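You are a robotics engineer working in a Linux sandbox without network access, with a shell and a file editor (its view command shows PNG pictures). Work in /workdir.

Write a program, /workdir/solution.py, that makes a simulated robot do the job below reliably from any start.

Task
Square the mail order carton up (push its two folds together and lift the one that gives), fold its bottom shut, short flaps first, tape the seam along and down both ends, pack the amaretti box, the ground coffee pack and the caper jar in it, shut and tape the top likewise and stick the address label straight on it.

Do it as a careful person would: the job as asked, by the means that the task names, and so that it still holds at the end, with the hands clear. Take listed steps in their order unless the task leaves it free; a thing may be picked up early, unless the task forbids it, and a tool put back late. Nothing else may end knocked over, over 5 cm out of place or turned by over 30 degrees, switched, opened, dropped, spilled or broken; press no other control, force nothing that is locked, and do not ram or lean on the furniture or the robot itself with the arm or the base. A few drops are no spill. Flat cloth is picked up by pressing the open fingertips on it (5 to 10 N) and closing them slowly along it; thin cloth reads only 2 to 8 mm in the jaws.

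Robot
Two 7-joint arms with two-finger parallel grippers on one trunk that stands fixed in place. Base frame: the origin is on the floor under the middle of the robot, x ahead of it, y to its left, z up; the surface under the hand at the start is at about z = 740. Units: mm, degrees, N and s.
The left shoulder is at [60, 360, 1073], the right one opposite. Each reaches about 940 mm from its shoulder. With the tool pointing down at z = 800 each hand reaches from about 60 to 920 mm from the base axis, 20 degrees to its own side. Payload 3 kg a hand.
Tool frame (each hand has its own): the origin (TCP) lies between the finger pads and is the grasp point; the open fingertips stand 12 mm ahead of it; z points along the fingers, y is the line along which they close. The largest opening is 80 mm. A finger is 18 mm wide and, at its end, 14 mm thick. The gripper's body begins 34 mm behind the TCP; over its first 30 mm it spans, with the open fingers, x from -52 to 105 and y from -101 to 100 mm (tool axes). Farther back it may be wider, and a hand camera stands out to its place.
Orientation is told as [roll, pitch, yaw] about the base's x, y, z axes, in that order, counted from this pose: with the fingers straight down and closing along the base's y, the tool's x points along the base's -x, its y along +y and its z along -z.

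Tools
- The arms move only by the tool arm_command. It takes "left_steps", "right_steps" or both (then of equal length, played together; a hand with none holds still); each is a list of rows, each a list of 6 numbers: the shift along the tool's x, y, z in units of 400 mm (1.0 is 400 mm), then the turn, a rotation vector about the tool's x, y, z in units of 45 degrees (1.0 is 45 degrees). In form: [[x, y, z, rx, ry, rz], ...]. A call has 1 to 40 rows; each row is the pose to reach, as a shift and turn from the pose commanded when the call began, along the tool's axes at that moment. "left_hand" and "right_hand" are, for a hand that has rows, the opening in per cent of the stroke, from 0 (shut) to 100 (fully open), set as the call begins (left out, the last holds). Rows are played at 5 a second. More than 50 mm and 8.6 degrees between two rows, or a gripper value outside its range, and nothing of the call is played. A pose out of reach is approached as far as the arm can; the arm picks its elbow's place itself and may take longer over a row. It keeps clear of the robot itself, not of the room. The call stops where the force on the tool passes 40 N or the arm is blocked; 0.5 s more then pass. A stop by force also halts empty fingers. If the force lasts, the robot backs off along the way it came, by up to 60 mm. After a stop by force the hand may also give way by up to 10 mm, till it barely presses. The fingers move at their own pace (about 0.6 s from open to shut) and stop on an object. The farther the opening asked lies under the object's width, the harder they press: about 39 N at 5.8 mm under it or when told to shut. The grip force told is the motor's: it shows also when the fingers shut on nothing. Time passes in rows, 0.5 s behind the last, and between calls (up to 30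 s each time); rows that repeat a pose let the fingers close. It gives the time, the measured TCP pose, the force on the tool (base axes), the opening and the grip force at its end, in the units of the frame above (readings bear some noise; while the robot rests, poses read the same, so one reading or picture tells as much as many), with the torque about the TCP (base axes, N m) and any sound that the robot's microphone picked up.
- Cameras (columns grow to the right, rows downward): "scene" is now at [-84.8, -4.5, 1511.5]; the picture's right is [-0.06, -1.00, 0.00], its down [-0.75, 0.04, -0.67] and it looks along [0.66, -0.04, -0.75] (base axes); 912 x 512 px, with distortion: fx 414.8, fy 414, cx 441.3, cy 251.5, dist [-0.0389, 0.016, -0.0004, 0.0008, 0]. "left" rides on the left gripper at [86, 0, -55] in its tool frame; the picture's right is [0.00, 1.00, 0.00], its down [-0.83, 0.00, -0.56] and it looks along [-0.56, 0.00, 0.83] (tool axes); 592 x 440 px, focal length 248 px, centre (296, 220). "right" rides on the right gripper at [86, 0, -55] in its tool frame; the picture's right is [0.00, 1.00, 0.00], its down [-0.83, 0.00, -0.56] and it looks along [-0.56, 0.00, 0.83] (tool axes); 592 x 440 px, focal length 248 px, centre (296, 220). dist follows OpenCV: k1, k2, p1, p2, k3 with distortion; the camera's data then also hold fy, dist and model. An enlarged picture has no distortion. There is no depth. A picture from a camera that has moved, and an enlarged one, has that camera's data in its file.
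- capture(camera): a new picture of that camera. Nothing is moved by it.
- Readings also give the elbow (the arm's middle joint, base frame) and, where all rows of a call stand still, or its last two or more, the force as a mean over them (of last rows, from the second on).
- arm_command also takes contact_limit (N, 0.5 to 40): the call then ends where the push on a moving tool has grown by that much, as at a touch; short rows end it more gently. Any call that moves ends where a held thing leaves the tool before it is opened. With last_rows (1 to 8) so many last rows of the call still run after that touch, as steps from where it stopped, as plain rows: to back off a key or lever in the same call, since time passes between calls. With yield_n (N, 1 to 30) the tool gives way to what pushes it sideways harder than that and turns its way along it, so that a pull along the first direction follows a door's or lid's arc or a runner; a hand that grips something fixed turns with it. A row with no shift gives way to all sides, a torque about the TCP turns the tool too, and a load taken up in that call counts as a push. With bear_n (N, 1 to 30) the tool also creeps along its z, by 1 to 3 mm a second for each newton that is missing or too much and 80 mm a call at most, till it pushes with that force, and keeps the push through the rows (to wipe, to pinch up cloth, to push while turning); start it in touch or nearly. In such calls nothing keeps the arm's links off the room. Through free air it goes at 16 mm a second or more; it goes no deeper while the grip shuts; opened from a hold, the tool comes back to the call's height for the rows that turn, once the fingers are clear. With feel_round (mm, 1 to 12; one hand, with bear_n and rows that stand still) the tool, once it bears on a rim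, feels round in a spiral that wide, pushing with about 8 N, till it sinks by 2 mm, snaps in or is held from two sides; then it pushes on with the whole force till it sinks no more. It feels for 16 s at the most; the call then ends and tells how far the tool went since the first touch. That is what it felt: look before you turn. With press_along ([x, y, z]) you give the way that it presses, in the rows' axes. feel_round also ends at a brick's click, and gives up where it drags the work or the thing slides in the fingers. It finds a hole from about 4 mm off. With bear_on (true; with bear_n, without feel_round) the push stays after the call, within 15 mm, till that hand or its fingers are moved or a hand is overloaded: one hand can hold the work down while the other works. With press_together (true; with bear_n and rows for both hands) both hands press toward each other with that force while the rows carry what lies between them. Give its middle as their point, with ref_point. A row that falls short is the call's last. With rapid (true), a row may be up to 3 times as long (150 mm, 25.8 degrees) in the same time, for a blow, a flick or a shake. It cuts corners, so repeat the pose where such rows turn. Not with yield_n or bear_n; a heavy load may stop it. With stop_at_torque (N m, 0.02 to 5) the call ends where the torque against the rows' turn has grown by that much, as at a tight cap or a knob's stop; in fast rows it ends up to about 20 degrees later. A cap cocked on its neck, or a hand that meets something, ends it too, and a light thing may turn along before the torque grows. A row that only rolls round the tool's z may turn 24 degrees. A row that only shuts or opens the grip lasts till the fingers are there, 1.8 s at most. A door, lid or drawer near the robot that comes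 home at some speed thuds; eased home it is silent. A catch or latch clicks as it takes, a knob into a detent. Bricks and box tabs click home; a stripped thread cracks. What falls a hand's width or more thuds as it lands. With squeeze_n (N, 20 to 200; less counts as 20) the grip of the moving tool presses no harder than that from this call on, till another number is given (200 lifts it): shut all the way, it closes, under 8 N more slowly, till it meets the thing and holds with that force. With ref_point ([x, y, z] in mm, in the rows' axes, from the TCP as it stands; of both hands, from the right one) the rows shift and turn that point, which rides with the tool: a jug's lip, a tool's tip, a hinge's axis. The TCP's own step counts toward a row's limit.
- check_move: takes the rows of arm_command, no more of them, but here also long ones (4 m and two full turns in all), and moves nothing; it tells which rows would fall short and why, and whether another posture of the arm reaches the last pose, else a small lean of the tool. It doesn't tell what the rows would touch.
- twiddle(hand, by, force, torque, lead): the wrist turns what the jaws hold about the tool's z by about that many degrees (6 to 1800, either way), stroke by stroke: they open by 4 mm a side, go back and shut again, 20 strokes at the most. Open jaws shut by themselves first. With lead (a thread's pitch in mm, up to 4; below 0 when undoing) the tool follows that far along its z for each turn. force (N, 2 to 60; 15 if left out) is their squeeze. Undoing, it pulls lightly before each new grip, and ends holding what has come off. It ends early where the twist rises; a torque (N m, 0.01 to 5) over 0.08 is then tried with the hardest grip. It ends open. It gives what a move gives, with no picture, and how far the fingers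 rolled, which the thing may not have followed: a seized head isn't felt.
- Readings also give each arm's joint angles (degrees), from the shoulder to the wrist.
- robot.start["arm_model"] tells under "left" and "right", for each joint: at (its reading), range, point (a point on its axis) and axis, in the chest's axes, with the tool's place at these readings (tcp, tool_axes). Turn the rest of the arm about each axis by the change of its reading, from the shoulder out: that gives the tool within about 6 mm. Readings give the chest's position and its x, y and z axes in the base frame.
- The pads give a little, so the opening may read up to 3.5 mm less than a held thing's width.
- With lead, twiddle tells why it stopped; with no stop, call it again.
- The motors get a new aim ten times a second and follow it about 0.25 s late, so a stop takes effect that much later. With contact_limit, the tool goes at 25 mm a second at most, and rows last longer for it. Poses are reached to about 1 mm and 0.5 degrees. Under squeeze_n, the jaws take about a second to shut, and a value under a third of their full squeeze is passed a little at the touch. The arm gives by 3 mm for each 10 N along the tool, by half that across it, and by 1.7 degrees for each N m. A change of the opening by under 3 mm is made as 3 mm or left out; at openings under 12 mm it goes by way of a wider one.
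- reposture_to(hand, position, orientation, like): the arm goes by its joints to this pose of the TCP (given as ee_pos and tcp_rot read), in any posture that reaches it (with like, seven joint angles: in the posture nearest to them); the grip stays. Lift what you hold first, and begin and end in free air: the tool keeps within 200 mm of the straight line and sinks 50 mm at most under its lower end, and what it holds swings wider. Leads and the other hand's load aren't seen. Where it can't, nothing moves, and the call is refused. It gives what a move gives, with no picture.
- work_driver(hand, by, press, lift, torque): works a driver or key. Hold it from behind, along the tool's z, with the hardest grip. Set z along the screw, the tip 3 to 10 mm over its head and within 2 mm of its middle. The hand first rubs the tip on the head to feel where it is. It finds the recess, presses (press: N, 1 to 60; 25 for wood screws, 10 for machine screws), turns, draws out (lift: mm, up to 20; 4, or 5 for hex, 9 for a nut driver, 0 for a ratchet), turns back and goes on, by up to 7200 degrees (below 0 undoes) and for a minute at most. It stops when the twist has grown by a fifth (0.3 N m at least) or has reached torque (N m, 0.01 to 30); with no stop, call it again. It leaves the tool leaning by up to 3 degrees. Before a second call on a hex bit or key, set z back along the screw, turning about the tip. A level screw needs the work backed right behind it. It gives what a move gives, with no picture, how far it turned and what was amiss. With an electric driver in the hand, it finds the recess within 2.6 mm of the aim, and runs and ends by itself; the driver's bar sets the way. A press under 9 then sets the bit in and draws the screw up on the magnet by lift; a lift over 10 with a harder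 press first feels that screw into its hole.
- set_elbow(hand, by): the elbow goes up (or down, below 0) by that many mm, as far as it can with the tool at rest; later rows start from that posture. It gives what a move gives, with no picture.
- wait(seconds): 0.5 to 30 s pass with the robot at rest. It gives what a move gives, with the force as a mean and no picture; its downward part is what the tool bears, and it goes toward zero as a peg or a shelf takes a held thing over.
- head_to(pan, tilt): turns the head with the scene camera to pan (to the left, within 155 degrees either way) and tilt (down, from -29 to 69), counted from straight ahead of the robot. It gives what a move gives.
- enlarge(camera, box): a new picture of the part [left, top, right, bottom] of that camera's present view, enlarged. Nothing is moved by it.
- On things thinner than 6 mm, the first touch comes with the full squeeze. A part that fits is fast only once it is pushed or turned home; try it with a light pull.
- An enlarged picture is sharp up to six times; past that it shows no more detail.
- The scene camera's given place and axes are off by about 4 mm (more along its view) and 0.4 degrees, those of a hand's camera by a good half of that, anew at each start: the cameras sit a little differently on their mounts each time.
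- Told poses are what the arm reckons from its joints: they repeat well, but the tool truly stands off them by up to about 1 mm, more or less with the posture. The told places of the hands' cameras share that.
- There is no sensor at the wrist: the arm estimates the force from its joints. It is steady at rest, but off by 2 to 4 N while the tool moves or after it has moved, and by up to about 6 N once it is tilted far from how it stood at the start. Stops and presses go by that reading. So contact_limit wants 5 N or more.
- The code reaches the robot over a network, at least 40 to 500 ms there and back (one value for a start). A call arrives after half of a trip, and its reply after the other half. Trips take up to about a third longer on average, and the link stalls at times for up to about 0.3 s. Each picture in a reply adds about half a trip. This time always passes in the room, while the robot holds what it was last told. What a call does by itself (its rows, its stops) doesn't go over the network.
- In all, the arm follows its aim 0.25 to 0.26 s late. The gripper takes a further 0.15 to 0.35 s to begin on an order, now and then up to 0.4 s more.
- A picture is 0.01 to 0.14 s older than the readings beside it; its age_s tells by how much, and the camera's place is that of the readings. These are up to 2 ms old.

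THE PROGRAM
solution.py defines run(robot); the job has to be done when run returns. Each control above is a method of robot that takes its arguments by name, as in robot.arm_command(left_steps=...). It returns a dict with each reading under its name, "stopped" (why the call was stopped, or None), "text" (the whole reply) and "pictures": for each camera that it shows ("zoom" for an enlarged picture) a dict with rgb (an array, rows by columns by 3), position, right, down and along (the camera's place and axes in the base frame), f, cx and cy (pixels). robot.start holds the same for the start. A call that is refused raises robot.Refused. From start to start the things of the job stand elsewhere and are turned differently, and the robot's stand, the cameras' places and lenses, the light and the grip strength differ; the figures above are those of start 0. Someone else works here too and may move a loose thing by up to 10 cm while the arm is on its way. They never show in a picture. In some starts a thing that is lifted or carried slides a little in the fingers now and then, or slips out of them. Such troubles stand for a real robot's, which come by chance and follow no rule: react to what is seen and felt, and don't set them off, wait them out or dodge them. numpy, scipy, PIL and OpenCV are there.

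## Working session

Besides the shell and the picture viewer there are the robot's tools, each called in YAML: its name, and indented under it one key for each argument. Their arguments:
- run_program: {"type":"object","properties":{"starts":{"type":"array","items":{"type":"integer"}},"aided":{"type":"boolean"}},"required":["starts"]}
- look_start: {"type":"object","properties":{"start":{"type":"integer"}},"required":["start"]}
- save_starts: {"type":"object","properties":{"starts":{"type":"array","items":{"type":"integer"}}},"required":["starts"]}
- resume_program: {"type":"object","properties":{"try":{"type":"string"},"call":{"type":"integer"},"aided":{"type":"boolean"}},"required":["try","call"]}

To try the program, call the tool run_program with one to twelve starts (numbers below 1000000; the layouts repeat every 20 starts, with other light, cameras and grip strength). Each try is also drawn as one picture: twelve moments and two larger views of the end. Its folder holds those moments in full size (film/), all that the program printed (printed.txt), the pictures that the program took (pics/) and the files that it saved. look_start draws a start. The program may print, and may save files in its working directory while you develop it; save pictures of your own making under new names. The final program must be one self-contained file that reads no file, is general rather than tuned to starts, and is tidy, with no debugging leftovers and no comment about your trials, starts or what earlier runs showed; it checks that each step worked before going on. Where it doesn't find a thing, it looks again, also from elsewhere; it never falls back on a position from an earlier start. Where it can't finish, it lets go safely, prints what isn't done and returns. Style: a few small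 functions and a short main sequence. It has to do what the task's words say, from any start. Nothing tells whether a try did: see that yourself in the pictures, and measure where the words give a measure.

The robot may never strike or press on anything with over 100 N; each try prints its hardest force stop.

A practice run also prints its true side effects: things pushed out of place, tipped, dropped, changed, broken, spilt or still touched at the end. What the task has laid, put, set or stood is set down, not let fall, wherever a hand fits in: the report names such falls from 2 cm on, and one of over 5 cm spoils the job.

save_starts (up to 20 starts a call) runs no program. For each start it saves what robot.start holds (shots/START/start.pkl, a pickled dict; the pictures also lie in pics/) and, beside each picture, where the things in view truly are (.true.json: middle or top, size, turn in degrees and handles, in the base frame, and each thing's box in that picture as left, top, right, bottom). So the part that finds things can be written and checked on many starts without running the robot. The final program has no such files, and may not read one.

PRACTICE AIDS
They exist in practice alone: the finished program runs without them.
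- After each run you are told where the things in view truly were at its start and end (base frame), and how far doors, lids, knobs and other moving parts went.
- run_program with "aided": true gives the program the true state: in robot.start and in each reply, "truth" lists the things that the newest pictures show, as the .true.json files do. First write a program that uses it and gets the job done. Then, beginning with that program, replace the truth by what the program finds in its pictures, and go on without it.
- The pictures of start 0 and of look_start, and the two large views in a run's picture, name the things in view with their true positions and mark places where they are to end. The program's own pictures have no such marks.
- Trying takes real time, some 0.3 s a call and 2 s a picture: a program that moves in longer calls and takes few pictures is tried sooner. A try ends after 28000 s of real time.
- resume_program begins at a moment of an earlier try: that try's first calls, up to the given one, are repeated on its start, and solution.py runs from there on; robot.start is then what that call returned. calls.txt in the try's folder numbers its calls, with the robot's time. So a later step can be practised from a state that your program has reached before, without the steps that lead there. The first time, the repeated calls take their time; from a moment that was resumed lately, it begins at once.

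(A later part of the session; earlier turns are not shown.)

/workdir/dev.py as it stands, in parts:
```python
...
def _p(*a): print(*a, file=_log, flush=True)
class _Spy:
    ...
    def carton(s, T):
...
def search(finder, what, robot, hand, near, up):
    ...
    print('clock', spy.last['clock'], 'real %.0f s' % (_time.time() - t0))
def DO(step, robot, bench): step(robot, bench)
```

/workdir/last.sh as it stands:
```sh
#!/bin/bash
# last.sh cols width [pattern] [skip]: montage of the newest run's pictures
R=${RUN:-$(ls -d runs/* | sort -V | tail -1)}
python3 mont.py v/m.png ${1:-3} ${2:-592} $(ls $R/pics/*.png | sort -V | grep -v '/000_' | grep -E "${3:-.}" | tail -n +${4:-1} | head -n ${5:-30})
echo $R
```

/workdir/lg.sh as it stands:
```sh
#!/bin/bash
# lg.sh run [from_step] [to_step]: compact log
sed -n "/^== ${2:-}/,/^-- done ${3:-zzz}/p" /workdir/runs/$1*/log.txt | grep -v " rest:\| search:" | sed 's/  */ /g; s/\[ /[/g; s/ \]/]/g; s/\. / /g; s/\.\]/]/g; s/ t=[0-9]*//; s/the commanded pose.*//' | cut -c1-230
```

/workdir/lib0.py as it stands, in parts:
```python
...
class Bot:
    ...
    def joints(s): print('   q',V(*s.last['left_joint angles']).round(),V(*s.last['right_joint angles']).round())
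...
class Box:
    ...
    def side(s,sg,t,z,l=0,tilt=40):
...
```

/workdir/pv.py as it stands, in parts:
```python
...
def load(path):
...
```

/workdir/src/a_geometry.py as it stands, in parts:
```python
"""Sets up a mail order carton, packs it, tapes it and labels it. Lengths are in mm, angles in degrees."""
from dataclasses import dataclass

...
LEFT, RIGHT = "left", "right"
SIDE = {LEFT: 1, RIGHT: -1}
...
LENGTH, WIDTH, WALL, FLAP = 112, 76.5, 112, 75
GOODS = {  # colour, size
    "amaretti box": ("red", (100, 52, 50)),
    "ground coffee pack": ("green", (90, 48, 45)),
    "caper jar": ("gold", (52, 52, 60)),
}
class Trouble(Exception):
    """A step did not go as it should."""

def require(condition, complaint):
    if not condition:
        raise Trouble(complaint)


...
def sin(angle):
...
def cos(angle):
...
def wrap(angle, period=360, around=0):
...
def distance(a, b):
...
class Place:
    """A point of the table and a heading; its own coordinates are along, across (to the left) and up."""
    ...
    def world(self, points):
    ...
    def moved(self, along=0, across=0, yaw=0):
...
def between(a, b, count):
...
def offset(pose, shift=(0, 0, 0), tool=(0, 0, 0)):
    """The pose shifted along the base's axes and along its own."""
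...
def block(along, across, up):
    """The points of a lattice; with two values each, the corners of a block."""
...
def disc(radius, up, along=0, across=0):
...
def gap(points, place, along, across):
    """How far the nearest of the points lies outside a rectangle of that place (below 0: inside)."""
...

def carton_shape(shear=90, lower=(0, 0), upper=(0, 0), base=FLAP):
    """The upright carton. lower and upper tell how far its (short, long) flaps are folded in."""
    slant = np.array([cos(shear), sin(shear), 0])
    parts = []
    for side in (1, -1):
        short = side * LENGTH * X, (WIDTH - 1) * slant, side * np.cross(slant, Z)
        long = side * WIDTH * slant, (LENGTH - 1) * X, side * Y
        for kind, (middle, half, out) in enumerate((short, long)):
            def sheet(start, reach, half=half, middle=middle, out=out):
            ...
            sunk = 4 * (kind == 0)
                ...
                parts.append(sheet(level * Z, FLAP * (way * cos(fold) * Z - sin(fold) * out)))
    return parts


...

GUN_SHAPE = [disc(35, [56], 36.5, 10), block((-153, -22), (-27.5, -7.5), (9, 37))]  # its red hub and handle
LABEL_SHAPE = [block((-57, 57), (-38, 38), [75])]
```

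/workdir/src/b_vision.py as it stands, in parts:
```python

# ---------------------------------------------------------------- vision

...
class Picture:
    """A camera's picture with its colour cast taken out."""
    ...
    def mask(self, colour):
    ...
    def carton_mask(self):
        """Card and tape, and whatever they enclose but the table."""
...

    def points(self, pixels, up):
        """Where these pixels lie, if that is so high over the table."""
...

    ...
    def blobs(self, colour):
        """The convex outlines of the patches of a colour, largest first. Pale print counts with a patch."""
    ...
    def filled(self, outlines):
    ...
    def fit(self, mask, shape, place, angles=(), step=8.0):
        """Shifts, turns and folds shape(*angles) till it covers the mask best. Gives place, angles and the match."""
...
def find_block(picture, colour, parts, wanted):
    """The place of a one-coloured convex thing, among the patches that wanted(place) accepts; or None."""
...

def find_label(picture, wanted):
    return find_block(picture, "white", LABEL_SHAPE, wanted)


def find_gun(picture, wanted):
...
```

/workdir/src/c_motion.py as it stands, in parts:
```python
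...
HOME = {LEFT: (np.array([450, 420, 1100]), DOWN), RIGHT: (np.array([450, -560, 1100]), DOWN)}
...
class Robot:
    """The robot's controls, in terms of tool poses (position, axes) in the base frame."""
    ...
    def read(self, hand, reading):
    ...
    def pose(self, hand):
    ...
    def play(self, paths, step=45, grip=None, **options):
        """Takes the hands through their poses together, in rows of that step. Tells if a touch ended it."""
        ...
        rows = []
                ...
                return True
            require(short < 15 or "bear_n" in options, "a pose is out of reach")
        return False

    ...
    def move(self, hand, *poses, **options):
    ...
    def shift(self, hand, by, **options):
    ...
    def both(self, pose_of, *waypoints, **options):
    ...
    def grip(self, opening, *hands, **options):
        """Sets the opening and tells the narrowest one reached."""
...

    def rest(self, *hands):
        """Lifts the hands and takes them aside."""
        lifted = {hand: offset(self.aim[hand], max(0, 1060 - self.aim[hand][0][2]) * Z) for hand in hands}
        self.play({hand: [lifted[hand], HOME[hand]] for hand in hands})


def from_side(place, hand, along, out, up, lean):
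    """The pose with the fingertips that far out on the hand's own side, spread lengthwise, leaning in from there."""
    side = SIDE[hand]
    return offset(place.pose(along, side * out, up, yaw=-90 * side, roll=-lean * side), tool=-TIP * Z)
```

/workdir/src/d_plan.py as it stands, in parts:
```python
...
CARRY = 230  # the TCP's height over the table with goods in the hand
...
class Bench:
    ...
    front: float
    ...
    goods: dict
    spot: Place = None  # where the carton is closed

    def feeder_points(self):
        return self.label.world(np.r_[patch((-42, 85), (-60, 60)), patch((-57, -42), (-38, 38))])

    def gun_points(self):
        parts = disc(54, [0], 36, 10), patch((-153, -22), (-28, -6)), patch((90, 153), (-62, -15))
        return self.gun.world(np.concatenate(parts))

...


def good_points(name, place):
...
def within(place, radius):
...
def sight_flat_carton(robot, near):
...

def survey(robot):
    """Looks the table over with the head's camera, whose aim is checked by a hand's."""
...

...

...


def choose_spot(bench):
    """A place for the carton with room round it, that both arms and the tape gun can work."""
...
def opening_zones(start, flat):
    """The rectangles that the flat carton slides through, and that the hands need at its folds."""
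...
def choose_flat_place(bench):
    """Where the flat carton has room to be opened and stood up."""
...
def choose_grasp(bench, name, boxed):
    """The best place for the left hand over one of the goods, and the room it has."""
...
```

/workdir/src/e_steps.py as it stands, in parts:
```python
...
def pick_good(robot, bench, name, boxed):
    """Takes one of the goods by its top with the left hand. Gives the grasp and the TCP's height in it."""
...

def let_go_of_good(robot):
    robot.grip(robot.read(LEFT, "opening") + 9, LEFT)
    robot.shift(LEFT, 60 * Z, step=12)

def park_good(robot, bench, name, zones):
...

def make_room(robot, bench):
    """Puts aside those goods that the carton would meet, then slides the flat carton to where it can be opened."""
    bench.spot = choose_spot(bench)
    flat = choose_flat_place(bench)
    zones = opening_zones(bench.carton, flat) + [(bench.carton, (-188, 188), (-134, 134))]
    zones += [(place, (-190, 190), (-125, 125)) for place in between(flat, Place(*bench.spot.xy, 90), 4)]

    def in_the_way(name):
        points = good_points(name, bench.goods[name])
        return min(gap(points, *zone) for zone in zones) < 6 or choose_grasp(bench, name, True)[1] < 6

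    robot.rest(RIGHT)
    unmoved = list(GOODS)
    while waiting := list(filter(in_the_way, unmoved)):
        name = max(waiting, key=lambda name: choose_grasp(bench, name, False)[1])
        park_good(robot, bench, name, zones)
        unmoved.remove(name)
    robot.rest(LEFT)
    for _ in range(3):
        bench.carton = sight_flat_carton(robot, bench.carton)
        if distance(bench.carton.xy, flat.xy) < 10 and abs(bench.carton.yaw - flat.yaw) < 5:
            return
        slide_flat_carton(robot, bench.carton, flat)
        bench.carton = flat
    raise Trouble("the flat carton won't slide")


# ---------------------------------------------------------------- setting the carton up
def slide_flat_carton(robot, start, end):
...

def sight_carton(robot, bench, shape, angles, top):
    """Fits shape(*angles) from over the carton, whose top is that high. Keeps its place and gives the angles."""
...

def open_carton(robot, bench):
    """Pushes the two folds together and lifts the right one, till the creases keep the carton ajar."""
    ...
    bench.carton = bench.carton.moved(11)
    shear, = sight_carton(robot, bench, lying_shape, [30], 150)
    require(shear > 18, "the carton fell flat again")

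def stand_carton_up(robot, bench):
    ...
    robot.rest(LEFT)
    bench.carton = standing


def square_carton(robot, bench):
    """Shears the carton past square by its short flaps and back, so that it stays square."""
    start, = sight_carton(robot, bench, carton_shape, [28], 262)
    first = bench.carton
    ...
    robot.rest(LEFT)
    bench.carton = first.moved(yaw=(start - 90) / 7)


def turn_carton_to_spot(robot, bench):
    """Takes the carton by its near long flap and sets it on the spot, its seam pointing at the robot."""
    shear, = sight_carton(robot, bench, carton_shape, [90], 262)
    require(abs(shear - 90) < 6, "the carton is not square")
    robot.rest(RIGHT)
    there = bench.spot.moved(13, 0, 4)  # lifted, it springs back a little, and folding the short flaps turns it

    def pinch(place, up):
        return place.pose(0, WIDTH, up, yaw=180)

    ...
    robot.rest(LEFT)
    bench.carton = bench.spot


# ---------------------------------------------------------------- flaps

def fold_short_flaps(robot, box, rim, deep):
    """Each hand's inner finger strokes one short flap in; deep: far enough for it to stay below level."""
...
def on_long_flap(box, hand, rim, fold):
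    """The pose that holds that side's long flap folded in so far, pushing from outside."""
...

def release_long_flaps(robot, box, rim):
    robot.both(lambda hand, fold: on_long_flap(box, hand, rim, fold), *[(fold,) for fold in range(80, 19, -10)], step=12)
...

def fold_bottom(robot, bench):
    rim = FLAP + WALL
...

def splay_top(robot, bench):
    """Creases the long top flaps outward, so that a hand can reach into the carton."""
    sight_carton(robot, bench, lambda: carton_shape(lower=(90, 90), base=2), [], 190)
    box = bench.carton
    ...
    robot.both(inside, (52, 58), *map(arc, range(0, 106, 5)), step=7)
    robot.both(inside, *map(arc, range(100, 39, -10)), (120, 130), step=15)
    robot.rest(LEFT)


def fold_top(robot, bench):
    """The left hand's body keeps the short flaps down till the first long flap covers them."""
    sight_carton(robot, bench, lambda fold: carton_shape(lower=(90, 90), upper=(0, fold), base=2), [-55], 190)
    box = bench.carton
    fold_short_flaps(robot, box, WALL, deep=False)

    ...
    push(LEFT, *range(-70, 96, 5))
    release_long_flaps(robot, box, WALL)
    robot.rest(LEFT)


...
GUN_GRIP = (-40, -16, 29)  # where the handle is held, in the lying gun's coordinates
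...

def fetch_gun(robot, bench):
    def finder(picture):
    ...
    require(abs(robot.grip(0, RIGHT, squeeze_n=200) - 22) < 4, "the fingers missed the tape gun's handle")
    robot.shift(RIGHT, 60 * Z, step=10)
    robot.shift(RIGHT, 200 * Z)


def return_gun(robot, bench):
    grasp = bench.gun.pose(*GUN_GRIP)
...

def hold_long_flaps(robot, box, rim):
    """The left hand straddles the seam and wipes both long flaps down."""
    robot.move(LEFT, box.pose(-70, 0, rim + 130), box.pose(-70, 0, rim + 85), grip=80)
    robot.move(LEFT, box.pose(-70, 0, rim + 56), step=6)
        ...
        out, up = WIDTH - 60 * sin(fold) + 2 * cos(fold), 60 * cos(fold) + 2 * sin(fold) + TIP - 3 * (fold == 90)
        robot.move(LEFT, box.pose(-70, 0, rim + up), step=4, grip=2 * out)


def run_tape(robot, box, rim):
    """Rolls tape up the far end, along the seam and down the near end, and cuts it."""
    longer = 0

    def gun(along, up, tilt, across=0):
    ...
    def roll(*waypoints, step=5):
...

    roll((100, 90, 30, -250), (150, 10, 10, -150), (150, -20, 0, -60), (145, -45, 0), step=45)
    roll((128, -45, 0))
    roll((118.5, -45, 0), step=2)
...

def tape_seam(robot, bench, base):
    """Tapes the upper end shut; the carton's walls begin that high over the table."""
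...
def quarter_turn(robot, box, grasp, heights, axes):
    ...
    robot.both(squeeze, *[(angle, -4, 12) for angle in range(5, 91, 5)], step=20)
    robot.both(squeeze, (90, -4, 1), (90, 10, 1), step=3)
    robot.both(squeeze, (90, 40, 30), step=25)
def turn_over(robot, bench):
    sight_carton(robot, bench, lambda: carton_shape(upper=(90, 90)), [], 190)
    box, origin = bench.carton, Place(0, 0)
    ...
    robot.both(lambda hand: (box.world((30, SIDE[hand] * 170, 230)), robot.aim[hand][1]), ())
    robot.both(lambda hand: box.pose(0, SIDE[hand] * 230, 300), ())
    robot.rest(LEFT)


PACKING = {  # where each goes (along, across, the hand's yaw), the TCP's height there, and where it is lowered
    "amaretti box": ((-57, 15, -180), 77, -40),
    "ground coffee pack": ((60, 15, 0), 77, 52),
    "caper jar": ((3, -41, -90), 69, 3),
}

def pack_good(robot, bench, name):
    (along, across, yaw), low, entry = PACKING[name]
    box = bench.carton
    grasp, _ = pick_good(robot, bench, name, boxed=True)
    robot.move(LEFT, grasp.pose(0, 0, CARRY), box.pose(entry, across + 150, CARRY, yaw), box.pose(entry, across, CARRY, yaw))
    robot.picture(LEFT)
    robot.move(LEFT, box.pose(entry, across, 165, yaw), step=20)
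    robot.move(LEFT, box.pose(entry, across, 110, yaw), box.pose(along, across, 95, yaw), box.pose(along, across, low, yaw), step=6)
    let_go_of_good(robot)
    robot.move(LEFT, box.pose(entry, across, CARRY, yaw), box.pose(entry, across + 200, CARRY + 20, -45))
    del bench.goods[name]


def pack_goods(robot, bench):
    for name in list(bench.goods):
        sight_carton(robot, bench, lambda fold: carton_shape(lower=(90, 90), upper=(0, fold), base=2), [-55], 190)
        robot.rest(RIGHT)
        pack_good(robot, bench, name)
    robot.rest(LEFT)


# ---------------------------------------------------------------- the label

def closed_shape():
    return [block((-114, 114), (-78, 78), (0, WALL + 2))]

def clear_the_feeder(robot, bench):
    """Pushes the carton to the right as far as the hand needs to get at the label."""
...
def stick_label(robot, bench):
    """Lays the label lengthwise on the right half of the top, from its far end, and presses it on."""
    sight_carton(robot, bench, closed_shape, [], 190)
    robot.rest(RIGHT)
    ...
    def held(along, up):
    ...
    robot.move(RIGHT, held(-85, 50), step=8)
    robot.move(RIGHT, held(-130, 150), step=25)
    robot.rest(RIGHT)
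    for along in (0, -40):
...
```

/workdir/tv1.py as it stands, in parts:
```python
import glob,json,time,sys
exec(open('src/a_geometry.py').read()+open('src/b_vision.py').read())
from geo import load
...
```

```bash
cd /workdir && ./lg.sh 054 tape_top | grep -v "run_tape:92[23]\|fetch_gun\|return_gun" | sed 's/ e[0-9]* / /g' | cut -c1-190 | grep -v "File\|~~\|\^\^"; RUN=runs/054_start9 ./last.sh 3 592 '_left|_right|scene' 4 20
```

```text
== tape_top
[241] picture right bbf=90 btf=47 bw=92 fbf=90 ftf=38 ltf=88 lw=87 rbf=89 rtf=88 rw=87 C[552.5 -170 797] yaw 8.2
 saw carton (552.2 -168.8 9.4) [] match 0.97
[243] hold_long_flaps:907 l p[481.9 -178.9 933.4] r[0 0 9] F[-1.5 -0.6 0.6] T[6 -37 21] o79.8 
[244] hold_long_flaps:908 l p[483.4 -180.7 907.1] r[0 0 10] F[-1 1.9 2.3] T[-4 -25 24] o79.8 
[245] hold_long_flaps:911 l p[483.5 -180.4 903.4] r[0 0 9] F[-1.5 0.8 1.9] T[7 -42 17] o63.3 
[246] hold_long_flaps:911 l p[482.8 -180.9 896.7] r[0 0 9] F[0.4 1.6 5.3] T[2 -16 19] o51.0 
[247] hold_long_flaps:911 l p[483 -181.9 888.3] r[0 0 10] F[1.5 -0.3 8.1] T[12 -2 34] o40.8 
[248] hold_long_flaps:911 l p[483.2 -181.3 878.7] r[0 0 10] F[-1.2 0.9 8] T[-5 -24 25] o35.4 
[249] hold_long_flaps:911 l p[483.4 -181.1 866.7] r[0 0 10] F[-0.3 1.6 11.2] T[5 -31 21] o31.8 
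[251] picture right bbf=90 btf=90 bw=92 fbf=90 ftf=90 ltf=89 rbf=89 rtf=89 rw=87
 saw tape gun (632.5 -566.1 9.9) err -0.5 -0.1 -0.1 match 0.42
[257] run_tape:925 r p[729.1 -138.9 990.3] r[89 90 8] F[-2.8 -0.2 -4.2] T[-19 4 -39] o21.9 
[258] run_tape:926 r p[712.2 -141.2 990.3] r[60 90 -20] F[-2.5 0.4 -4.8] T[-14 12 -45] o21.9 
[259] run_tape:927 r p[704 -143.1 990.4] r[88 89 7] F[2 1.4 -4.8] T[6 -69 -33] o22.2 
[260] run_tape:928 r p[661 -150 1055] r[90 80 9] F[-3 -0.3 -5.4] T[-8 -2 -49] o21.9 
[261] run_tape:929 l p[483.4 -181.2 866.7] r[0 0 10] F[-0.2 1.4 12.1] T[32 -26 36] o32.1 | r p[661 -149.6 1054.8] r[90 80 10] F[-3.4 0.1 -6] T[-5 1 -51] o21.9 
[262] run_tape:931 r p[661 -149.4 1053.4] r[91 80 10] F[-3.3 0.2 -5] T[-16 4 -46] o21.9 
[263] run_tape:932 l p[483.4 -181.2 866.7] r[0 0 10] F[-0.3 1.5 12.1] T[30 -28 38] o32.1 | r p[661 -149.4 1053.6] r[90 80 10] F[-3.3 0.2 -4.9] T[-16 3 -46] o21.9 
[264] run_tape:931 r p[662 -149.5 1052.1] r[90 80 10] F[-3.6 0 -4.5] T[-11 7 -54] o21.9 
[265] run_tape:932 l p[483.4 -181.2 866.6] r[0 0 10] F[-0.2 1.4 11.9] T[31 -27 38] o32.1 | r p[661.9 -149.5 1052.1] r[90 80 10] F[-3.5 0.1 -3.8] T[-12 4 -53] o21.9 
[266] run_tape:931 r p[661.8 -149.2 1052] r[90 80 9] F[-3.6 0.1 0.6] T[-18 6 -54] o21.9 
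[267] run_tape:932 l p[483.4 -181.2 866.6] r[0 0 10] F[0.1 1.2 11.9] T[33 -27 37] o32.1 | r p[661.8 -149.2 1052] r[90 80 9] F[-3.5 0.2 1.1] T[-16 4 -53] o21.9 
[268] run_tape:931 r p[661.7 -149 1051.7] r[90 80 9] F[-3.6 0.1 3] T[-21 5 -53] o21.9 
[269] run_tape:932 l p[483.4 -181.3 866.4] r[0 0 10] F[0.5 0.7 11.3] T[36 -24 36] o32.4 | r p[661.7 -149 1051.7] r[90 80 9] F[-3.6 0.2 2.8] T[-20 5 -53] o21.9 
[270] run_tape:937 r p[623.9 -155.8 1051.6] r[90 80 10] F[-1.1 1.9 1.1] T[9 0 -29] o21.9 
[271] run_tape:938 l p[482.8 -180.8 891.6] r[0 0 10] F[-1.5 -0.4 1.6] T[22 -41 9] o32.4 
[272] run_tape:939 l p[454.9 -13.4 952.7] r[0 0 9] F[-1.1 -1.1 1] T[5 -21 29] o80.1 
[273] run_tape:940 r p[460.3 -183.1 1050.7] r[90 74 10] F[-1.4 1.3 4.6] T[-13 -17 -43] o21.9 
[274] run_tape:941 l p[567.1 -76.6 913.9] r[0 -40 -81] F[-0.7 1 0.4] T[7 -16 31] o80.1 
[275] run_tape:942 l p[571 -105.9 878.2] r[0 -40 -80] F[-0.3 2.6 0.8] T[-10 -8 8] o80.1 
[276] run_tape:943 l p[572.1 -105.2 869.2] r[0 -40 -80] F[-3 4.2 17.2] T[-12 -7 32] o79.8 
[277] run_tape:944 r p[340.9 -202.7 987.3] r[90 49 9] F[-5.4 -0.9 -5.4] T[-12 75 -36] o22.5 
[278] run_tape:944 r p[334.8 -204.2 958] r[90 47 10] F[-8.7 -1.3 -2.1] T[-30 70 -35] o22.2 
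[279] run_tape:946 r p[385.6 -195.1 986.1] r[90 67 10] F[-15 0.4 6.3] T[-30 86 -44] o22.5 
[280] run_tape:947 r p[369.8 -198.6 984] r[90 66 9] F[-1.7 0.9 -5.5] T[-13 13 -29] o22.5 
[281] run_tape:948 r p[358.6 -269 1003.8] r[90 66 9] F[-2.5 0.3 -6] T[-1 21 -38] o22.5 
[282] run_tape:949 l p[572 -85.5 891.3] r[0 -40 -80] F[-0.1 1.2 1] T[8 -11 21] o80.1 
[283] run_tape:950 r p[359.5 -417.9 1064] r[90 66 9] F[-2 0.4 -5.3] T[-19 18 -33] o22.5 
-- done tape_top at call 289
== stick_label
[291] picture right bbf=90 btf=90 bw=92 fbf=90 ftf=90 ltf=90 lw=87 rbf=89 rtf=90 rw=87 C[553.5 -168.5 797] yaw 9.0
 saw carton (553.5 -168.0 9.7) [] match 0.97
[294] picture right bbf=90 btf=90 bw=92 fbf=90 ftf=90 ltf=90 lw=87 rbf=89 rtf=90 rw=87 C[553.5 -168.5 797] yaw 9.0
 saw carton (553.0 -167.2 9.9) [] match 0.97
[297] picture left btf=90 fbf=90 ftf=90 ltf=90 lw=87 rbf=89 rtf=90 rw=87 C[553.5 -168.5 797] yaw 9.0
 saw label (665.8 150.9 0.4) err 0.8 0.9 0.4 match 0.96
[299] peel_label:1061 r p[551.4 150.4 888.5] r[-55 0 90] F[-2.3 2.5 3.8] T[-6 15 -60] o30.0 
[300] peel_label:1062 r p[581.2 150.1 833.7] r[-55 0 90] F[-3.1 1.3 4.2] T[9 24 -47] o30.0 
[301] peel_label:1063 r p[611.5 150.3 815.8] r[-55 0 90] F[-0.9 1.9 3.4] T[-1 31 -51] o30.0 
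[302] peel_label:1064 r p[613.2 151.1 824.2] r[-55 0 90] F[-4.4 1.2 3.4] T[0 27 -71] o16.2 
[303] peel_label:1065 r p[619.2 150.6 831.7] r[-55 0 90] F[-1.3 0.8 4.1] T[3 35 -55] o15.9 
[304] peel_label:1066 r p[620.1 151.4 832.2] r[-55 0 90] F[-0.4 0.2 5.4] T[1 27 -65] o0.3 
[305] peel_label:1067 r p[581.2 150.3 898.8] r[-55 0 90] F[-1 1.9 2.9] T[-4 27 -58] o0.3 
[306] peel_label:1068 r p[581.1 150.7 989.1] r[-55 0 90] F[-1.1 1.6 3] T[7 20 -66] o0.3 
[307] stick_label:1088 r p[553 -203.3 988.8] r[-40 0 100] F[-1.8 -0.9 -0.1] T[19 5 -33] o0.3 
[308] stick_label:1089 r p[516 -210.2 881.2] r[-40 0 100] F[0.1 0.6 1.5] T[13 0 -35] o0.3 
[309] stick_label:1090 l p[585.6 -94.4 938.3] r[0 -35 -80] F[-0.2 2.6 -0.8] T[-11 2 17] o0.3 
[310] press:1085 l p[595.6 -184.5 887.4] r[0 -35 -80] F[1 1.8 0.1] T[-11 -20 22] o0.3 
[311] press:1086 l p[597 -184.3 870.5] r[0 -35 -80] F[-0.6 3.1 12.3] T[19 6 -5] o0.3 
[312] stick_label:1092 r p[515.2 -210.2 881.9] r[-40 0 100] F[-0.9 0.1 0.5] T[12 0 -33] o16.5 
[313] stick_label:1093 r p[499.8 -212.8 880] r[-40 0 100] F[0 1.6 0.7] T[2 18 -45] o16.5 
[314] stick_label:1094 r p[469.5 -218.2 903.5] r[-40 0 100] F[-0.5 2.3 0.5] T[-5 5 -50] o16.5 
[315] stick_label:1095 r p[425.3 -225.1 1003.9] r[-40 0 100] F[0 1.4 2.7] T[-7 19 -50] o16.5 
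Traceback (most recent call last):
<run_path>.Trouble: a pose is out of reach

[317] picture scene btf=90 bw=92 fbf=90 ftf=90 ltf=90 lw=87 rtf=90 rw=87 C[550.5 -169.5 797] yaw 9.0
runs/054_start9
```

View /workdir/runs/054_start9/film.png

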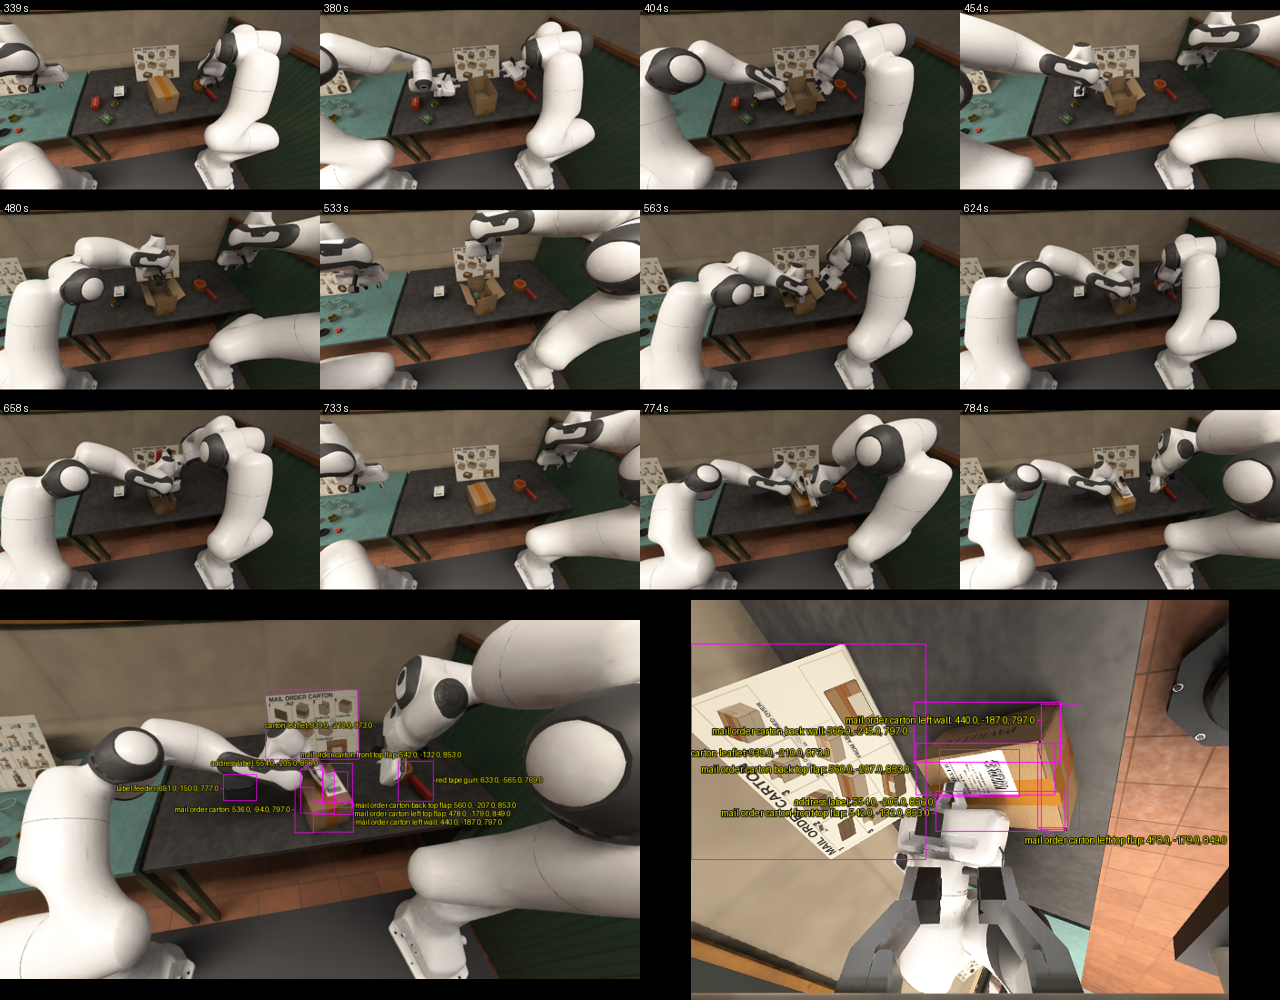

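```bash
cd /workdir && cp -r src src_054 && python3 - <<'EOF'
import re
def sub(s,a,b,n=1):
    assert s.count(a)>=1,a
    return s.replace(a,b)
def cut(s,a,b,new):
    i=s.index(a); j=s.index(b,i) if b else len(s)
    return s[:i]+new+s[j:]
s=open('src/a_geometry.py').read()
s=cut(s,'def carton_shape','    slant =','''def carton_shape(shear, short=0, long=0, upright=False):
    """The standing carton, its upper flaps folded in by these angles; upright: on its shut bottom."""
    base, lower = (2, 90) if upright else (FLAP, 0)
''')
s=cut(s,'        short = side * LENGTH','    return parts','''        end = side * LENGTH * X, (WIDTH - 1) * slant, side * np.cross(slant, Z), short, 4
        flank = side * WIDTH * slant, (LENGTH - 1) * X, side * Y, long, 0
        for middle, half, out, upper, sunk in (end, flank):
            corners = middle + block((-1, 1), (-1.7, 1.7), [0]) @ (half, out, Z)
            sheets = [(base, WALL * Z)] + [(level, FLAP * (way * cos(fold) * Z - sin(fold) * out))
                                           for level, way, fold in ((base + sunk, -1, lower), (base + WALL - sunk, 1, upper))]
            parts += [np.r_[corners, corners + extent] + level * Z for level, extent in sheets]
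''')
s=cut(s,'GUN_SHAPE =',None,'''def label_shape(up):
    return [block((-57, 57), (-38, 38), [up])]


GUN_SHAPE = [disc(35, [56], 36.5, 10), block((-153, -22), (-27.5, -7.5), (9, 37))]  # its red hub and handle
''')
open('src/a_geometry.py','w').write(s)

s=open('src/b_vision.py').read()
s=sub(s,'''def find_label(picture, wanted):
    return find_block(picture, "white", LABEL_SHAPE, wanted)''','''def find_label(picture, wanted, up=75):
    return find_block(picture, "white", label_shape(up), wanted)''')
s=sub(s,'''    def points(self, pixels, up):''','''    def share(self, colour, points):
        """The share of these points at which the picture shows the colour."""
        pixels = self.pixels(points).astype(np.float32)[None]
        return cv2.remap(self.mask(colour).astype(np.uint8), pixels, None, cv2.INTER_NEAREST).mean()

    def points(self, pixels, up):''')
open('src/b_vision.py','w').write(s)

s=open('src/c_motion.py').read()
s=cut(s,'    def rest(self','\n\ndef from_side','''    def rest(self, *hands):
        """Lifts the hands and takes them aside; an arm that can't go straight there goes by its joints."""
        lifted = {hand: offset(self.aim[hand], max(0, 1060 - self.aim[hand][0][2]) * Z) for hand in hands}
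        try:
            self.play({hand: [lifted[hand], HOME[hand]] for hand in hands})
        except OutOfReach:
            for hand in hands:
                self.state = self.controls.reposture_to(hand=hand, position=HOME[hand][0].tolist(), orientation=[0, 0, 0],
                                                        like=self.controls.start[f"{hand}_joint angles"])
                self.aim[hand] = self.pose(hand)

    def let_go(self):
        """Opens both hands a little, draws them back along their fingers and takes them aside."""
        for hand in SIDE:
            with suppress(Trouble):
                self.grip(self.read(hand, "opening") + 12, hand)
                self.move(hand, offset(self.aim[hand], 15 * Z, -45 * Z), step=10)
        for hand in SIDE:
            with suppress(Trouble):
                self.rest(hand)
''')
s=sub(s,'''            require(short < 15 or "bear_n" in options, "a pose is out of reach")
''','''            if short > 15 and "bear_n" not in options:
                raise OutOfReach("a pose is out of reach")
''')
open('src/c_motion.py','w').write(s)
s=open('src/a_geometry.py').read()
s=sub(s,'from dataclasses','from contextlib import suppress\nfrom dataclasses')
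s=sub(s,'def require','class OutOfReach(Trouble):\n    """An arm fell short of its aim."""\n\n\ndef require')
open('src/a_geometry.py','w').write(s)

s=open('src/d_plan.py').read()
s=sub(s,'''    spot: Place = None  # where the carton is closed
''','''    spot: Place = None  # where the carton is closed
    upright: bool = False  # it stands on its taped bottom

    @property
    def rim(self):
        """The height of the upper flaps' creases."""
        return WALL if self.upright else FLAP + WALL
''')
s=sub(s,'''def survey(robot):''','''def sight_shape(robot, bench, shape, angles, up):
    """Fits shape(*angles) to the carton from that high over it. Keeps its place and gives the angles."""
    def finder(picture):
        place, fitted, match = picture.fit(picture.carton_mask(), shape, bench.carton, angles, step=16)
        return (place, fitted) if match > 0.82 else None
    bench.carton, fitted = search(finder, "carton", robot, RIGHT, Place(bench.carton.x - 20, bench.carton.y), up)
    return fitted


def sight_carton(robot, bench, shear=90, short=0, long=0):
    """Measures the standing carton, starting from these angles of its walls and upper flaps."""
    def shape(*angles):
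        return carton_shape(*angles, bench.upright)
    return sight_shape(robot, bench, shape, (shear, short, long), bench.rim + 285)


def survey(robot):''')
open('src/d_plan.py','w').write(s)

s=open('src/e_steps.py').read()
s=cut(s,'def sight_carton','def open_carton','')
s=cut(s,'def make_room','# ------','''def make_room(robot, bench):
    """Puts aside those goods that the carton would meet, and slides the flat carton to where it can be opened."""
    def in_the_way(name):
        points = good_points(name, bench.goods[name])
        return min(gap(points, *zone) for zone in zones) < 6 or choose_grasp(bench, name, True)[1] < 6

    bench.spot = choose_spot(bench)
    unmoved = list(GOODS)
    for _ in range(8):
        bench.carton = sight_flat_carton(robot, bench.carton)
        flat = choose_flat_place(bench)
        zones = opening_zones(bench.carton, flat) + [(bench.carton, (-188, 188), (-134, 134))]
        zones += [(place, (-190, 190), (-125, 125)) for place in between(flat, Place(*bench.spot.xy, 90), 4)]
        if waiting := list(filter(in_the_way, unmoved)):
            name = max(waiting, key=lambda name: choose_grasp(bench, name, False)[1])
            robot.rest(RIGHT)
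            park_good(robot, bench, name, zones)
            unmoved.remove(name)
        elif distance(bench.carton.xy, flat.xy) > 10 or abs(bench.carton.yaw - flat.yaw) > 5:
            slide_flat_carton(robot, bench.carton, flat)
            bench.carton = flat
        else:
            return
    raise Trouble("the flat carton won't slide")


''')
s=sub(s,'''    let_go_of_good(robot)
    robot.move(LEFT, there.pose(0, 0, CARRY))''','''    let_go_of_good(robot)
    robot.rest(LEFT)''')
s=sub(s,'''    shear, = sight_carton(robot, bench, lying_shape, [30], 150)
    require(shear > 18''','''    shear, = sight_shape(robot, bench, lying_shape, [30], 360)
    require(shear > 18''')
s=sub(s,"shear, = sight_carton(robot, bench, lying_shape, [30], 150)","shear, = sight_shape(robot, bench, lying_shape, [30], 360)")
s=sub(s,'''    bench.carton = standing
''','''    bench.carton = standing
    sight_carton(robot, bench, 28)
''')
s=sub(s,"start, = sight_carton(robot, bench, carton_shape, [28], 262)","start, _, _ = sight_carton(robot, bench, 28)")
s=sub(s,'''    bench.carton = first.moved(yaw=(start - 90) / 7)
''','''    bench.carton = first.moved(yaw=(start - 90) / 7)
    require(sight_carton(robot, bench)[0] > 76, "the carton did not stay square")
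''')
s=sub(s,'''    shear, = sight_carton(robot, bench, carton_shape, [90], 262)
    require(abs(shear - 90) < 6, "the carton is not square")
''','''    shear, _, _ = sight_carton(robot, bench)
''')
s=sub(s,"return place.pose(0, WIDTH, up, yaw=180)","return place.pose(WIDTH * cos(shear), WIDTH * sin(shear), up, yaw=180)")
s=sub(s,"there = bench.spot.moved(13, 0, 4)","there = bench.spot.moved(WIDTH * (cos(80) - cos(shear)), 0, 4)")
s=sub(s,'''    bench.carton = bench.spot
''','''    bench.carton = bench.spot
    sight_carton(robot, bench, 80)
    require(distance(bench.carton.xy, bench.spot.xy) < 15 and abs(bench.carton.yaw - there.yaw) < 6, "the carton is off its spot")
''')
s=sub(s,'def fold_short_flaps(robot, box, rim, deep):','def stroke_short_flaps(robot, box, rim, deep):')
s=cut(s,'def fold_bottom','def splay_top','''def fold_short_bottom_flaps(robot, bench):
    sight_carton(robot, bench, 80)
    stroke_short_flaps(robot, bench.carton, bench.rim, deep=True)
    robot.rest(LEFT)
    shear, short, _ = sight_carton(robot, bench, short=95)
    require(short > 75 and abs(shear - 90) < 7, "the short flaps did not stay down")


def fold_long_bottom_flaps(robot, bench):
    sight_carton(robot, bench, short=95)
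    box, rim = bench.carton, bench.rim
    robot.both(lambda hand: from_side(box, hand, 0, 140, rim + 130, 40), (), grip=80)
    robot.both(lambda hand: from_side(box, hand, 0, 100, rim + 58, 40), (), step=25)
    robot.both(lambda hand, fold: on_long_flap(box, hand, rim, fold), *[(fold,) for fold in range(0, 93, 4)], step=6)
    release_long_flaps(robot, bench)


''')
s=cut(s,'def release_long_flaps','def fold_short_bottom','''def release_long_flaps(robot, bench):
    box, rim = bench.carton, bench.rim
    robot.both(lambda hand, fold: on_long_flap(box, hand, rim, fold), *[(fold,) for fold in range(80, 19, -10)], step=12)
    robot.both(lambda hand: from_side(box, hand, 0, 130, rim + 120, 40), (), step=20)
    robot.rest(LEFT)
    require(sight_carton(robot, bench, short=90, long=40)[2] > 25, "the long flaps sprang back")


''')
s=sub(s,"sight_carton(robot, bench, lambda: carton_shape(lower=(90, 90), base=2), [], 190)","sight_carton(robot, bench)")
s=sub(s,'''(120, 130), step=15)
    robot.rest(LEFT)
''','''(120, 130), step=15)
    robot.rest(LEFT)
    require(sight_carton(robot, bench, long=-52)[2] < -35, "the long flaps sprang back")
''')
s=sub(s,"sight_carton(robot, bench, lambda fold: carton_shape(lower=(90, 90), upper=(0, fold), base=2), [-55], 190)","sight_carton(robot, bench, long=-52)")
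s=sub(s,"    fold_short_flaps(robot, box, WALL, deep=False)","    stroke_short_flaps(robot, box, WALL, deep=False)")
s=sub(s,'''    release_long_flaps(robot, box, WALL)
    robot.rest(LEFT)
''','''    release_long_flaps(robot, bench)
''')
s=cut(s,'def fetch_gun','def return_gun','''def take_gun(robot, bench):
    """Takes the gun by its handle, and gives a picture of how it sits in the hand."""
    def finder(picture):
        return find_gun(picture, within(bench.gun, 300))
    bench.gun = search(finder, "tape gun", robot, RIGHT, bench.gun.moved(-40), 280)
    grasp = bench.gun.pose(*GUN_GRIP)
    robot.move(RIGHT, offset(grasp, 60 * Z), grip=52)
    require(not robot.move(RIGHT, grasp, step=5, contact_limit=12), "something is in the way of the tape gun")
    require(abs(robot.grip(0, RIGHT, squeeze_n=200) - 22) < 4, "the fingers missed the tape gun's handle")
    return robot.picture(RIGHT)


def has_slid(before, after):
    """Tells from two pictures of the hand's camera whether the gun's handle has moved in the fingers."""
    first, second = (picture.filled(picture.blobs("red")[:1]) for picture in (before, after))
    return (first ^ second).sum() > 0.08 * first.sum()


''')
s=cut(s,'def hold_long_flaps','    robot.move(LEFT, box.pose(-70, 0, rim + 130)','''def hold_long_flaps(robot, bench):
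    """The left hand straddles the seam and wipes both long flaps down; the right one looks from the side."""
    box, rim = bench.carton, bench.rim
''')
s=sub(s,'''step=4, grip=2 * out)
''','''step=4, grip=2 * out)
    robot.move(RIGHT, box.pose(30, -170, rim + 190, yaw=90))
    picture = robot.picture(RIGHT)
    bench.carton, _, match = picture.fit(picture.carton_mask(), lambda shear: carton_shape(shear, 90, 90, bench.upright), box, [90])
    require(match > 0.75 and distance(bench.carton.xy, box.xy) < 15, "the long flaps did not go down")
''')
s=sub(s,'''def run_tape(robot, box, rim):
    """Rolls tape up the far end, along the seam and down the near end, and cuts it."""
    longer = 0
''','''def run_tape(robot, box, rim, grasped):
    """Rolls tape up the far end, along the seam and down the near end, and cuts it."""
    longer = 0
''')
s=sub(s,'''    roll((100, 90, 30, -250), (150, 10, 10, -150), (150, -20, 0, -60), (145, -45, 0), step=45)
''','''    robot.shift(RIGHT, 60 * Z, step=10)
    robot.shift(RIGHT, 200 * Z)
    roll((100, 90, 30, -250), (150, 10, 10, -150), (150, -20, 0, -60), (145, -45, 0), step=45)
    require(not has_slid(grasped, robot.picture(RIGHT)), "the tape gun has slid in the fingers")
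''')
s=cut(s,'def tape_seam','# ------','''def is_taped(robot, bench):
    """Looks at the strip from beyond each end."""
    sight_carton(robot, bench, short=90, long=90)
    box, rim = bench.carton, bench.rim
    for end, yaw in ((-1, 0), (1, 180)):
        robot.move(RIGHT, box.pose(end * 110, 0, rim + 150, yaw))
        picture = robot.picture(RIGHT)
        top = block(end * np.arange(10, 105, 5), (-8, 8), [rim + 4])
        wall = block([end * 115], (-8, 8), rim - np.arange(12, 32, 2))
        if min(picture.share("tape", box.world(points)) for points in (top, wall)) < 0.8:
            return False
    return True


def tape_seam(robot, bench):
    if not bench.upright and sight_carton(robot, bench, short=90, long=40) is None:
        return
    sight_carton(robot, bench, short=90, long=40)
    robot.rest(RIGHT)
    hold_long_flaps(robot, bench)
    grasped = take_gun(robot, bench)
    try:
        run_tape(robot, bench.carton, bench.rim, grasped)
    except Trouble:
        robot.shift(RIGHT, (0, -150, 120), step=20)
        raise
    finally:
        return_gun(robot, bench)
    require(is_taped(robot, bench), "the tape does not cover the seam and both ends")


def tape_bottom(robot, bench):
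    tape_seam(robot, bench)


def tape_top(robot, bench):
    tape_seam(robot, bench)


'''.replace('''    if not bench.upright and sight_carton(robot, bench, short=90, long=40) is None:
        return
''',''))
s=sub(s,"sight_carton(robot, bench, lambda: carton_shape(upper=(90, 90)), [], 190)","sight_carton(robot, bench, short=90, long=90)")
s=sub(s,'''    robot.both(squeeze, (90, -4, 1), (90, 10, 1), step=3)''','''    require((robot.read(LEFT, "ft_force") - robot.read(RIGHT, "ft_force"))[1] > 10, "the carton slipped from between the hands")
    robot.both(squeeze, (90, -4, 1), (90, 10, 1), step=3)''')
s=sub(s,'''300), ())
    robot.rest(LEFT)
''','''300), ())
    robot.rest(LEFT)
    bench.upright = True
''')
s=cut(s,'def pack_good(','# ------','''def pack_good(robot, bench, name):
    (along, across, yaw), low, entry = PACKING[name]
    sight_carton(robot, bench, long=-52)
    robot.rest(RIGHT)
    box = bench.carton
    grasp, _ = pick_good(robot, bench, name, boxed=True)
    robot.move(LEFT, grasp.pose(0, 0, CARRY), box.pose(entry, across + 150, CARRY, yaw), box.pose(entry, across, CARRY, yaw))
    robot.move(LEFT, box.pose(entry, across, 165, yaw), step=20)
    robot.move(LEFT, box.pose(entry, across, 110, yaw), box.pose(along, across, 95, yaw), box.pose(along, across, low, yaw), step=6)
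    let_go_of_good(robot)
    robot.move(LEFT, box.pose(along, across, 210, yaw))
    middle = box.world(block(along + np.arange(-40, 41, 4), across + np.arange(-20, 21, 4), [GOODS[name][1][2] + 7]))
    require(robot.picture(LEFT).share(GOODS[name][0], middle) > 0.15, f"the {name} is not in the carton")
    robot.rest(LEFT)
    del bench.goods[name]


def pack_goods(robot, bench):
    for name in list(bench.goods):
        attempt(pack_good, robot, bench, name)


''')
s=cut(s,'def closed_shape','def clear_the','')
s=s.replace("sight_carton(robot, bench, closed_shape, [], 190)","sight_carton(robot, bench, short=90, long=90)")
s=sub(s,'''    robot.move(RIGHT, held(-130, 150), step=25)
''','''    robot.move(RIGHT, held(-85, 110), box.pose(-60, -150, 320, yaw=90), step=25)
''')
s=cut(s,'''    robot.rest(LEFT)
    sight_carton(robot, bench, short=90, long=90)
    robot.rest(RIGHT)


STEPS''',None,'''    robot.rest(LEFT)
    sight_carton(robot, bench, short=90, long=90)
    label = find_label(robot.picture(RIGHT), within(bench.carton, 90), top + 2)
    robot.rest(RIGHT)
    require(label is not None and abs(wrap(label.yaw - bench.carton.yaw, 180)) < 8, "the label is not straight on the carton")
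''')
open('src/e_steps.py','w').write(s)
open('src/f_main.py','w').write('''

# ---------------------------------------------------------------- the job

STEPS = (make_room, open_carton, stand_carton_up, square_carton, turn_carton_to_spot, fold_short_bottom_flaps,
         fold_long_bottom_flaps, tape_bottom, turn_over, splay_top, pack_goods, fold_top, tape_top, stick_label)


def attempt(step, robot, *arguments):
    """Does a step; after a trouble, the hands let go and it begins again with a new look."""
    for tries_left in (2, 1, 0):
        try:
            return step(robot, *arguments)
        except (Trouble, robot.controls.Refused) as trouble:
            print(f"{step.__name__}: {trouble}")
            robot.let_go()
            require(tries_left, trouble)


def run(controls):
    robot, to_do = Robot(controls), list(STEPS)
    try:
        bench = attempt(survey, robot)
        while to_do:
            attempt(to_do[0], robot, bench)
            to_do.pop(0)
    except (Trouble, controls.Refused):
        print("Not done:", ", ".join(step.__name__.replace("_", " ") for step in to_do))
''')
s=open('dev.py').read()
s=sub(s,"def DO(step, robot, bench): step(robot, bench)",'''def DO(step, robot, bench): attempt(step, robot, bench) if RETRY else step(robot, bench)
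RETRY = True
_let_go = Robot.let_go
def _lg(s):
    _p('!! TROUBLE', _tb.format_exc().strip().split('\\n')[-1][:200]); s.picture('scene'); _let_go(s)
Robot.let_go = _lg
_share = Picture.share
def _sh(s, c, p):
    v = _share(s, c, p); _p('   share %s %.2f' % (c, v)); return v
Picture.share = _sh
_slid = has_slid
def has_slid(a, b):
    f, g = (p.filled(p.blobs('red')[:1]) for p in (a, b)); _p('   slid %.3f of %d' % ((f ^ g).sum() / f.sum(), f.sum())); return _slid(a, b)
_hold = hold_long_flaps
def hold_long_flaps(robot, bench):
    try: _hold(robot, bench)
    finally: _p('   held at (%.1f %.1f %.1f) match %.2f' % (bench.carton.x, bench.carton.y, bench.carton.yaw, Picture.last_match))''')
open('dev.py','w').write(s)
EOF
./mk.sh; python3 - <<'EOF'
exec(open('/workdir/pv.py').read())
import time
for f,up,a,t in (('053_start9/pics/203',True,(90,0,-52),(544,-172.5,6.9)),('053_start9/pics/263',True,(90,0,-52),(548.5,-171.5,9)),('053_start9/pics/195',True,(90,0,0),(545,-172,6.2)),('051_start9/pics/174',False,(90,90,90),(548,-176.5,9.5)),('051_start9/pics/116',False,(90,90,40),(547,-179,9.3))):
    p=load('/workdir/runs/%s_right.png'%f); t0=time.time()
    r=p.fit(p.carton_mask(),lambda *a: carton_shape(*a,up),Place(540,-185,5),a,step=16); print(t,np.array([r[0].x,r[0].y,r[0].yaw]),r[1],'%.2f %.1fs'%(r[2],time.time()-t0))
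for f in sorted(glob.glob('/workdir/runs/051_start9/pics/*_right.png'))[5:10]:
    p=load(f)
    for a in ((28,0,0),(90,0,0),(90,95,0)):
        r=p.fit(p.carton_mask(),lambda *a: carton_shape(*a),Place(550,-180,85 if f[-13:-10]<'090' else 10),a,step=16); print(f[-13:],np.array([r[0].x,r[0].y,r[0].yaw]),r[1],'%.2f'%r[2])
EOF
grep "picture right" runs/051_start9/log.txt | sed -n '5,9p' | cut -c1-140
```

```text
(544, -172.5, 6.9) [ 546.   -171.75    7.4 ] [ 91.65   0.15 -53.35] 0.97 0.1s
(548.5, -171.5, 9) [ 552.  -172.     9.5] [ 91.8   -1.05 -77.05] 0.97 0.1s
(545, -172, 6.2) [ 545.   -172.25    6.05] [92.4   1.35  0.9 ] 0.98 0.1s
(548, -176.5, 9.5) [ 548.  -176.     9.5] [87.  94.8 87. ] 0.98 0.1s
(547, -179, 9.3) [ 547.5 -178.     9.5] [87.3 99.6 97.3] 0.98 0.1s
049_right.png [ 520.  -255.    89.8] [ 29.2  70.2 -33.6] 0.66
049_right.png [ 514.   -218.75   88.6 ] [88.8 57.9 96. ] 0.92
049_right.png [ 514.25 -217.25   88.6 ] [89.4 95.  96. ] 0.92
065_right.png [ 558.  -173.5   89.8] [27.4  -1.35  0.3 ] 0.98
065_right.png [ 576.25 -182.     94.  ] [ 40.2  -2.7 109.8] 0.84
065_right.png [ 578.   -168.25   88.  ] [ 48.   131.    96.75] 0.88
081_right.png [ 568.25 -172.     85.  ] [87.4   0.15 12.15] 0.85
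081_right.png [ 567. -173.   85.] [86.4  0.3 11.4] 0.86
081_right.png [ 561.75 -178.     82.  ] [85.35 94.55  4.8 ] 0.83
096_right.png [ 570.75 -171.75   13.  ] [88.  24.3  0. ] 0.83
096_right.png [ 547.75 -176.25   13.75] [80.4 76.8 -0.6] 0.84
096_right.png [ 548.  -176.5   13.6] [80.4  95.15 -0.6 ] 0.84
106_right.png [ 548. -178.   10.] [87.7 77.7 -1.8] 0.91
106_right.png [ 547.75 -178.25   10.  ] [87.15 76.2  -1.65] 0.91
106_right.png [ 547.5  -178.25    9.85] [87.   76.85 -1.8 ] 0.91
[38] picture right bbf=0 btf=0 bw=141 fbf=0 ftf=0 lbf=0 ltf=0 lw=38 I[510.0, -148.0, 818.0] -90.0
[49] picture right bbf=0 btf=0 bw=152 fbf=0 ftf=1 lbf=0 lw=27 rbf=0 rtf=1 rw=27 C[ 557. -174.  871.] yaw 89.0
[62] picture right bbf=0 btf=0 bw=91 fbf=0 ftf=1 lbf=0 lw=88 rbf=1 rtf=0 rw=88 C[ 558.5 -173.   871. ] yaw 81.5
[73] picture right bbf=0 btf=0 bw=99 fbf=0 ftf=1 lbf=0 lw=80 rbf=1 I[559.0, -176.0, 921.0] -166.0
[81] picture right bbf=-1 btf=0 bw=92 fbf=-1 ftf=0 lbf=101 lw=87 rbf=101 rw=87 C[ 547.  -178.5  871. ] yaw 9.5
```

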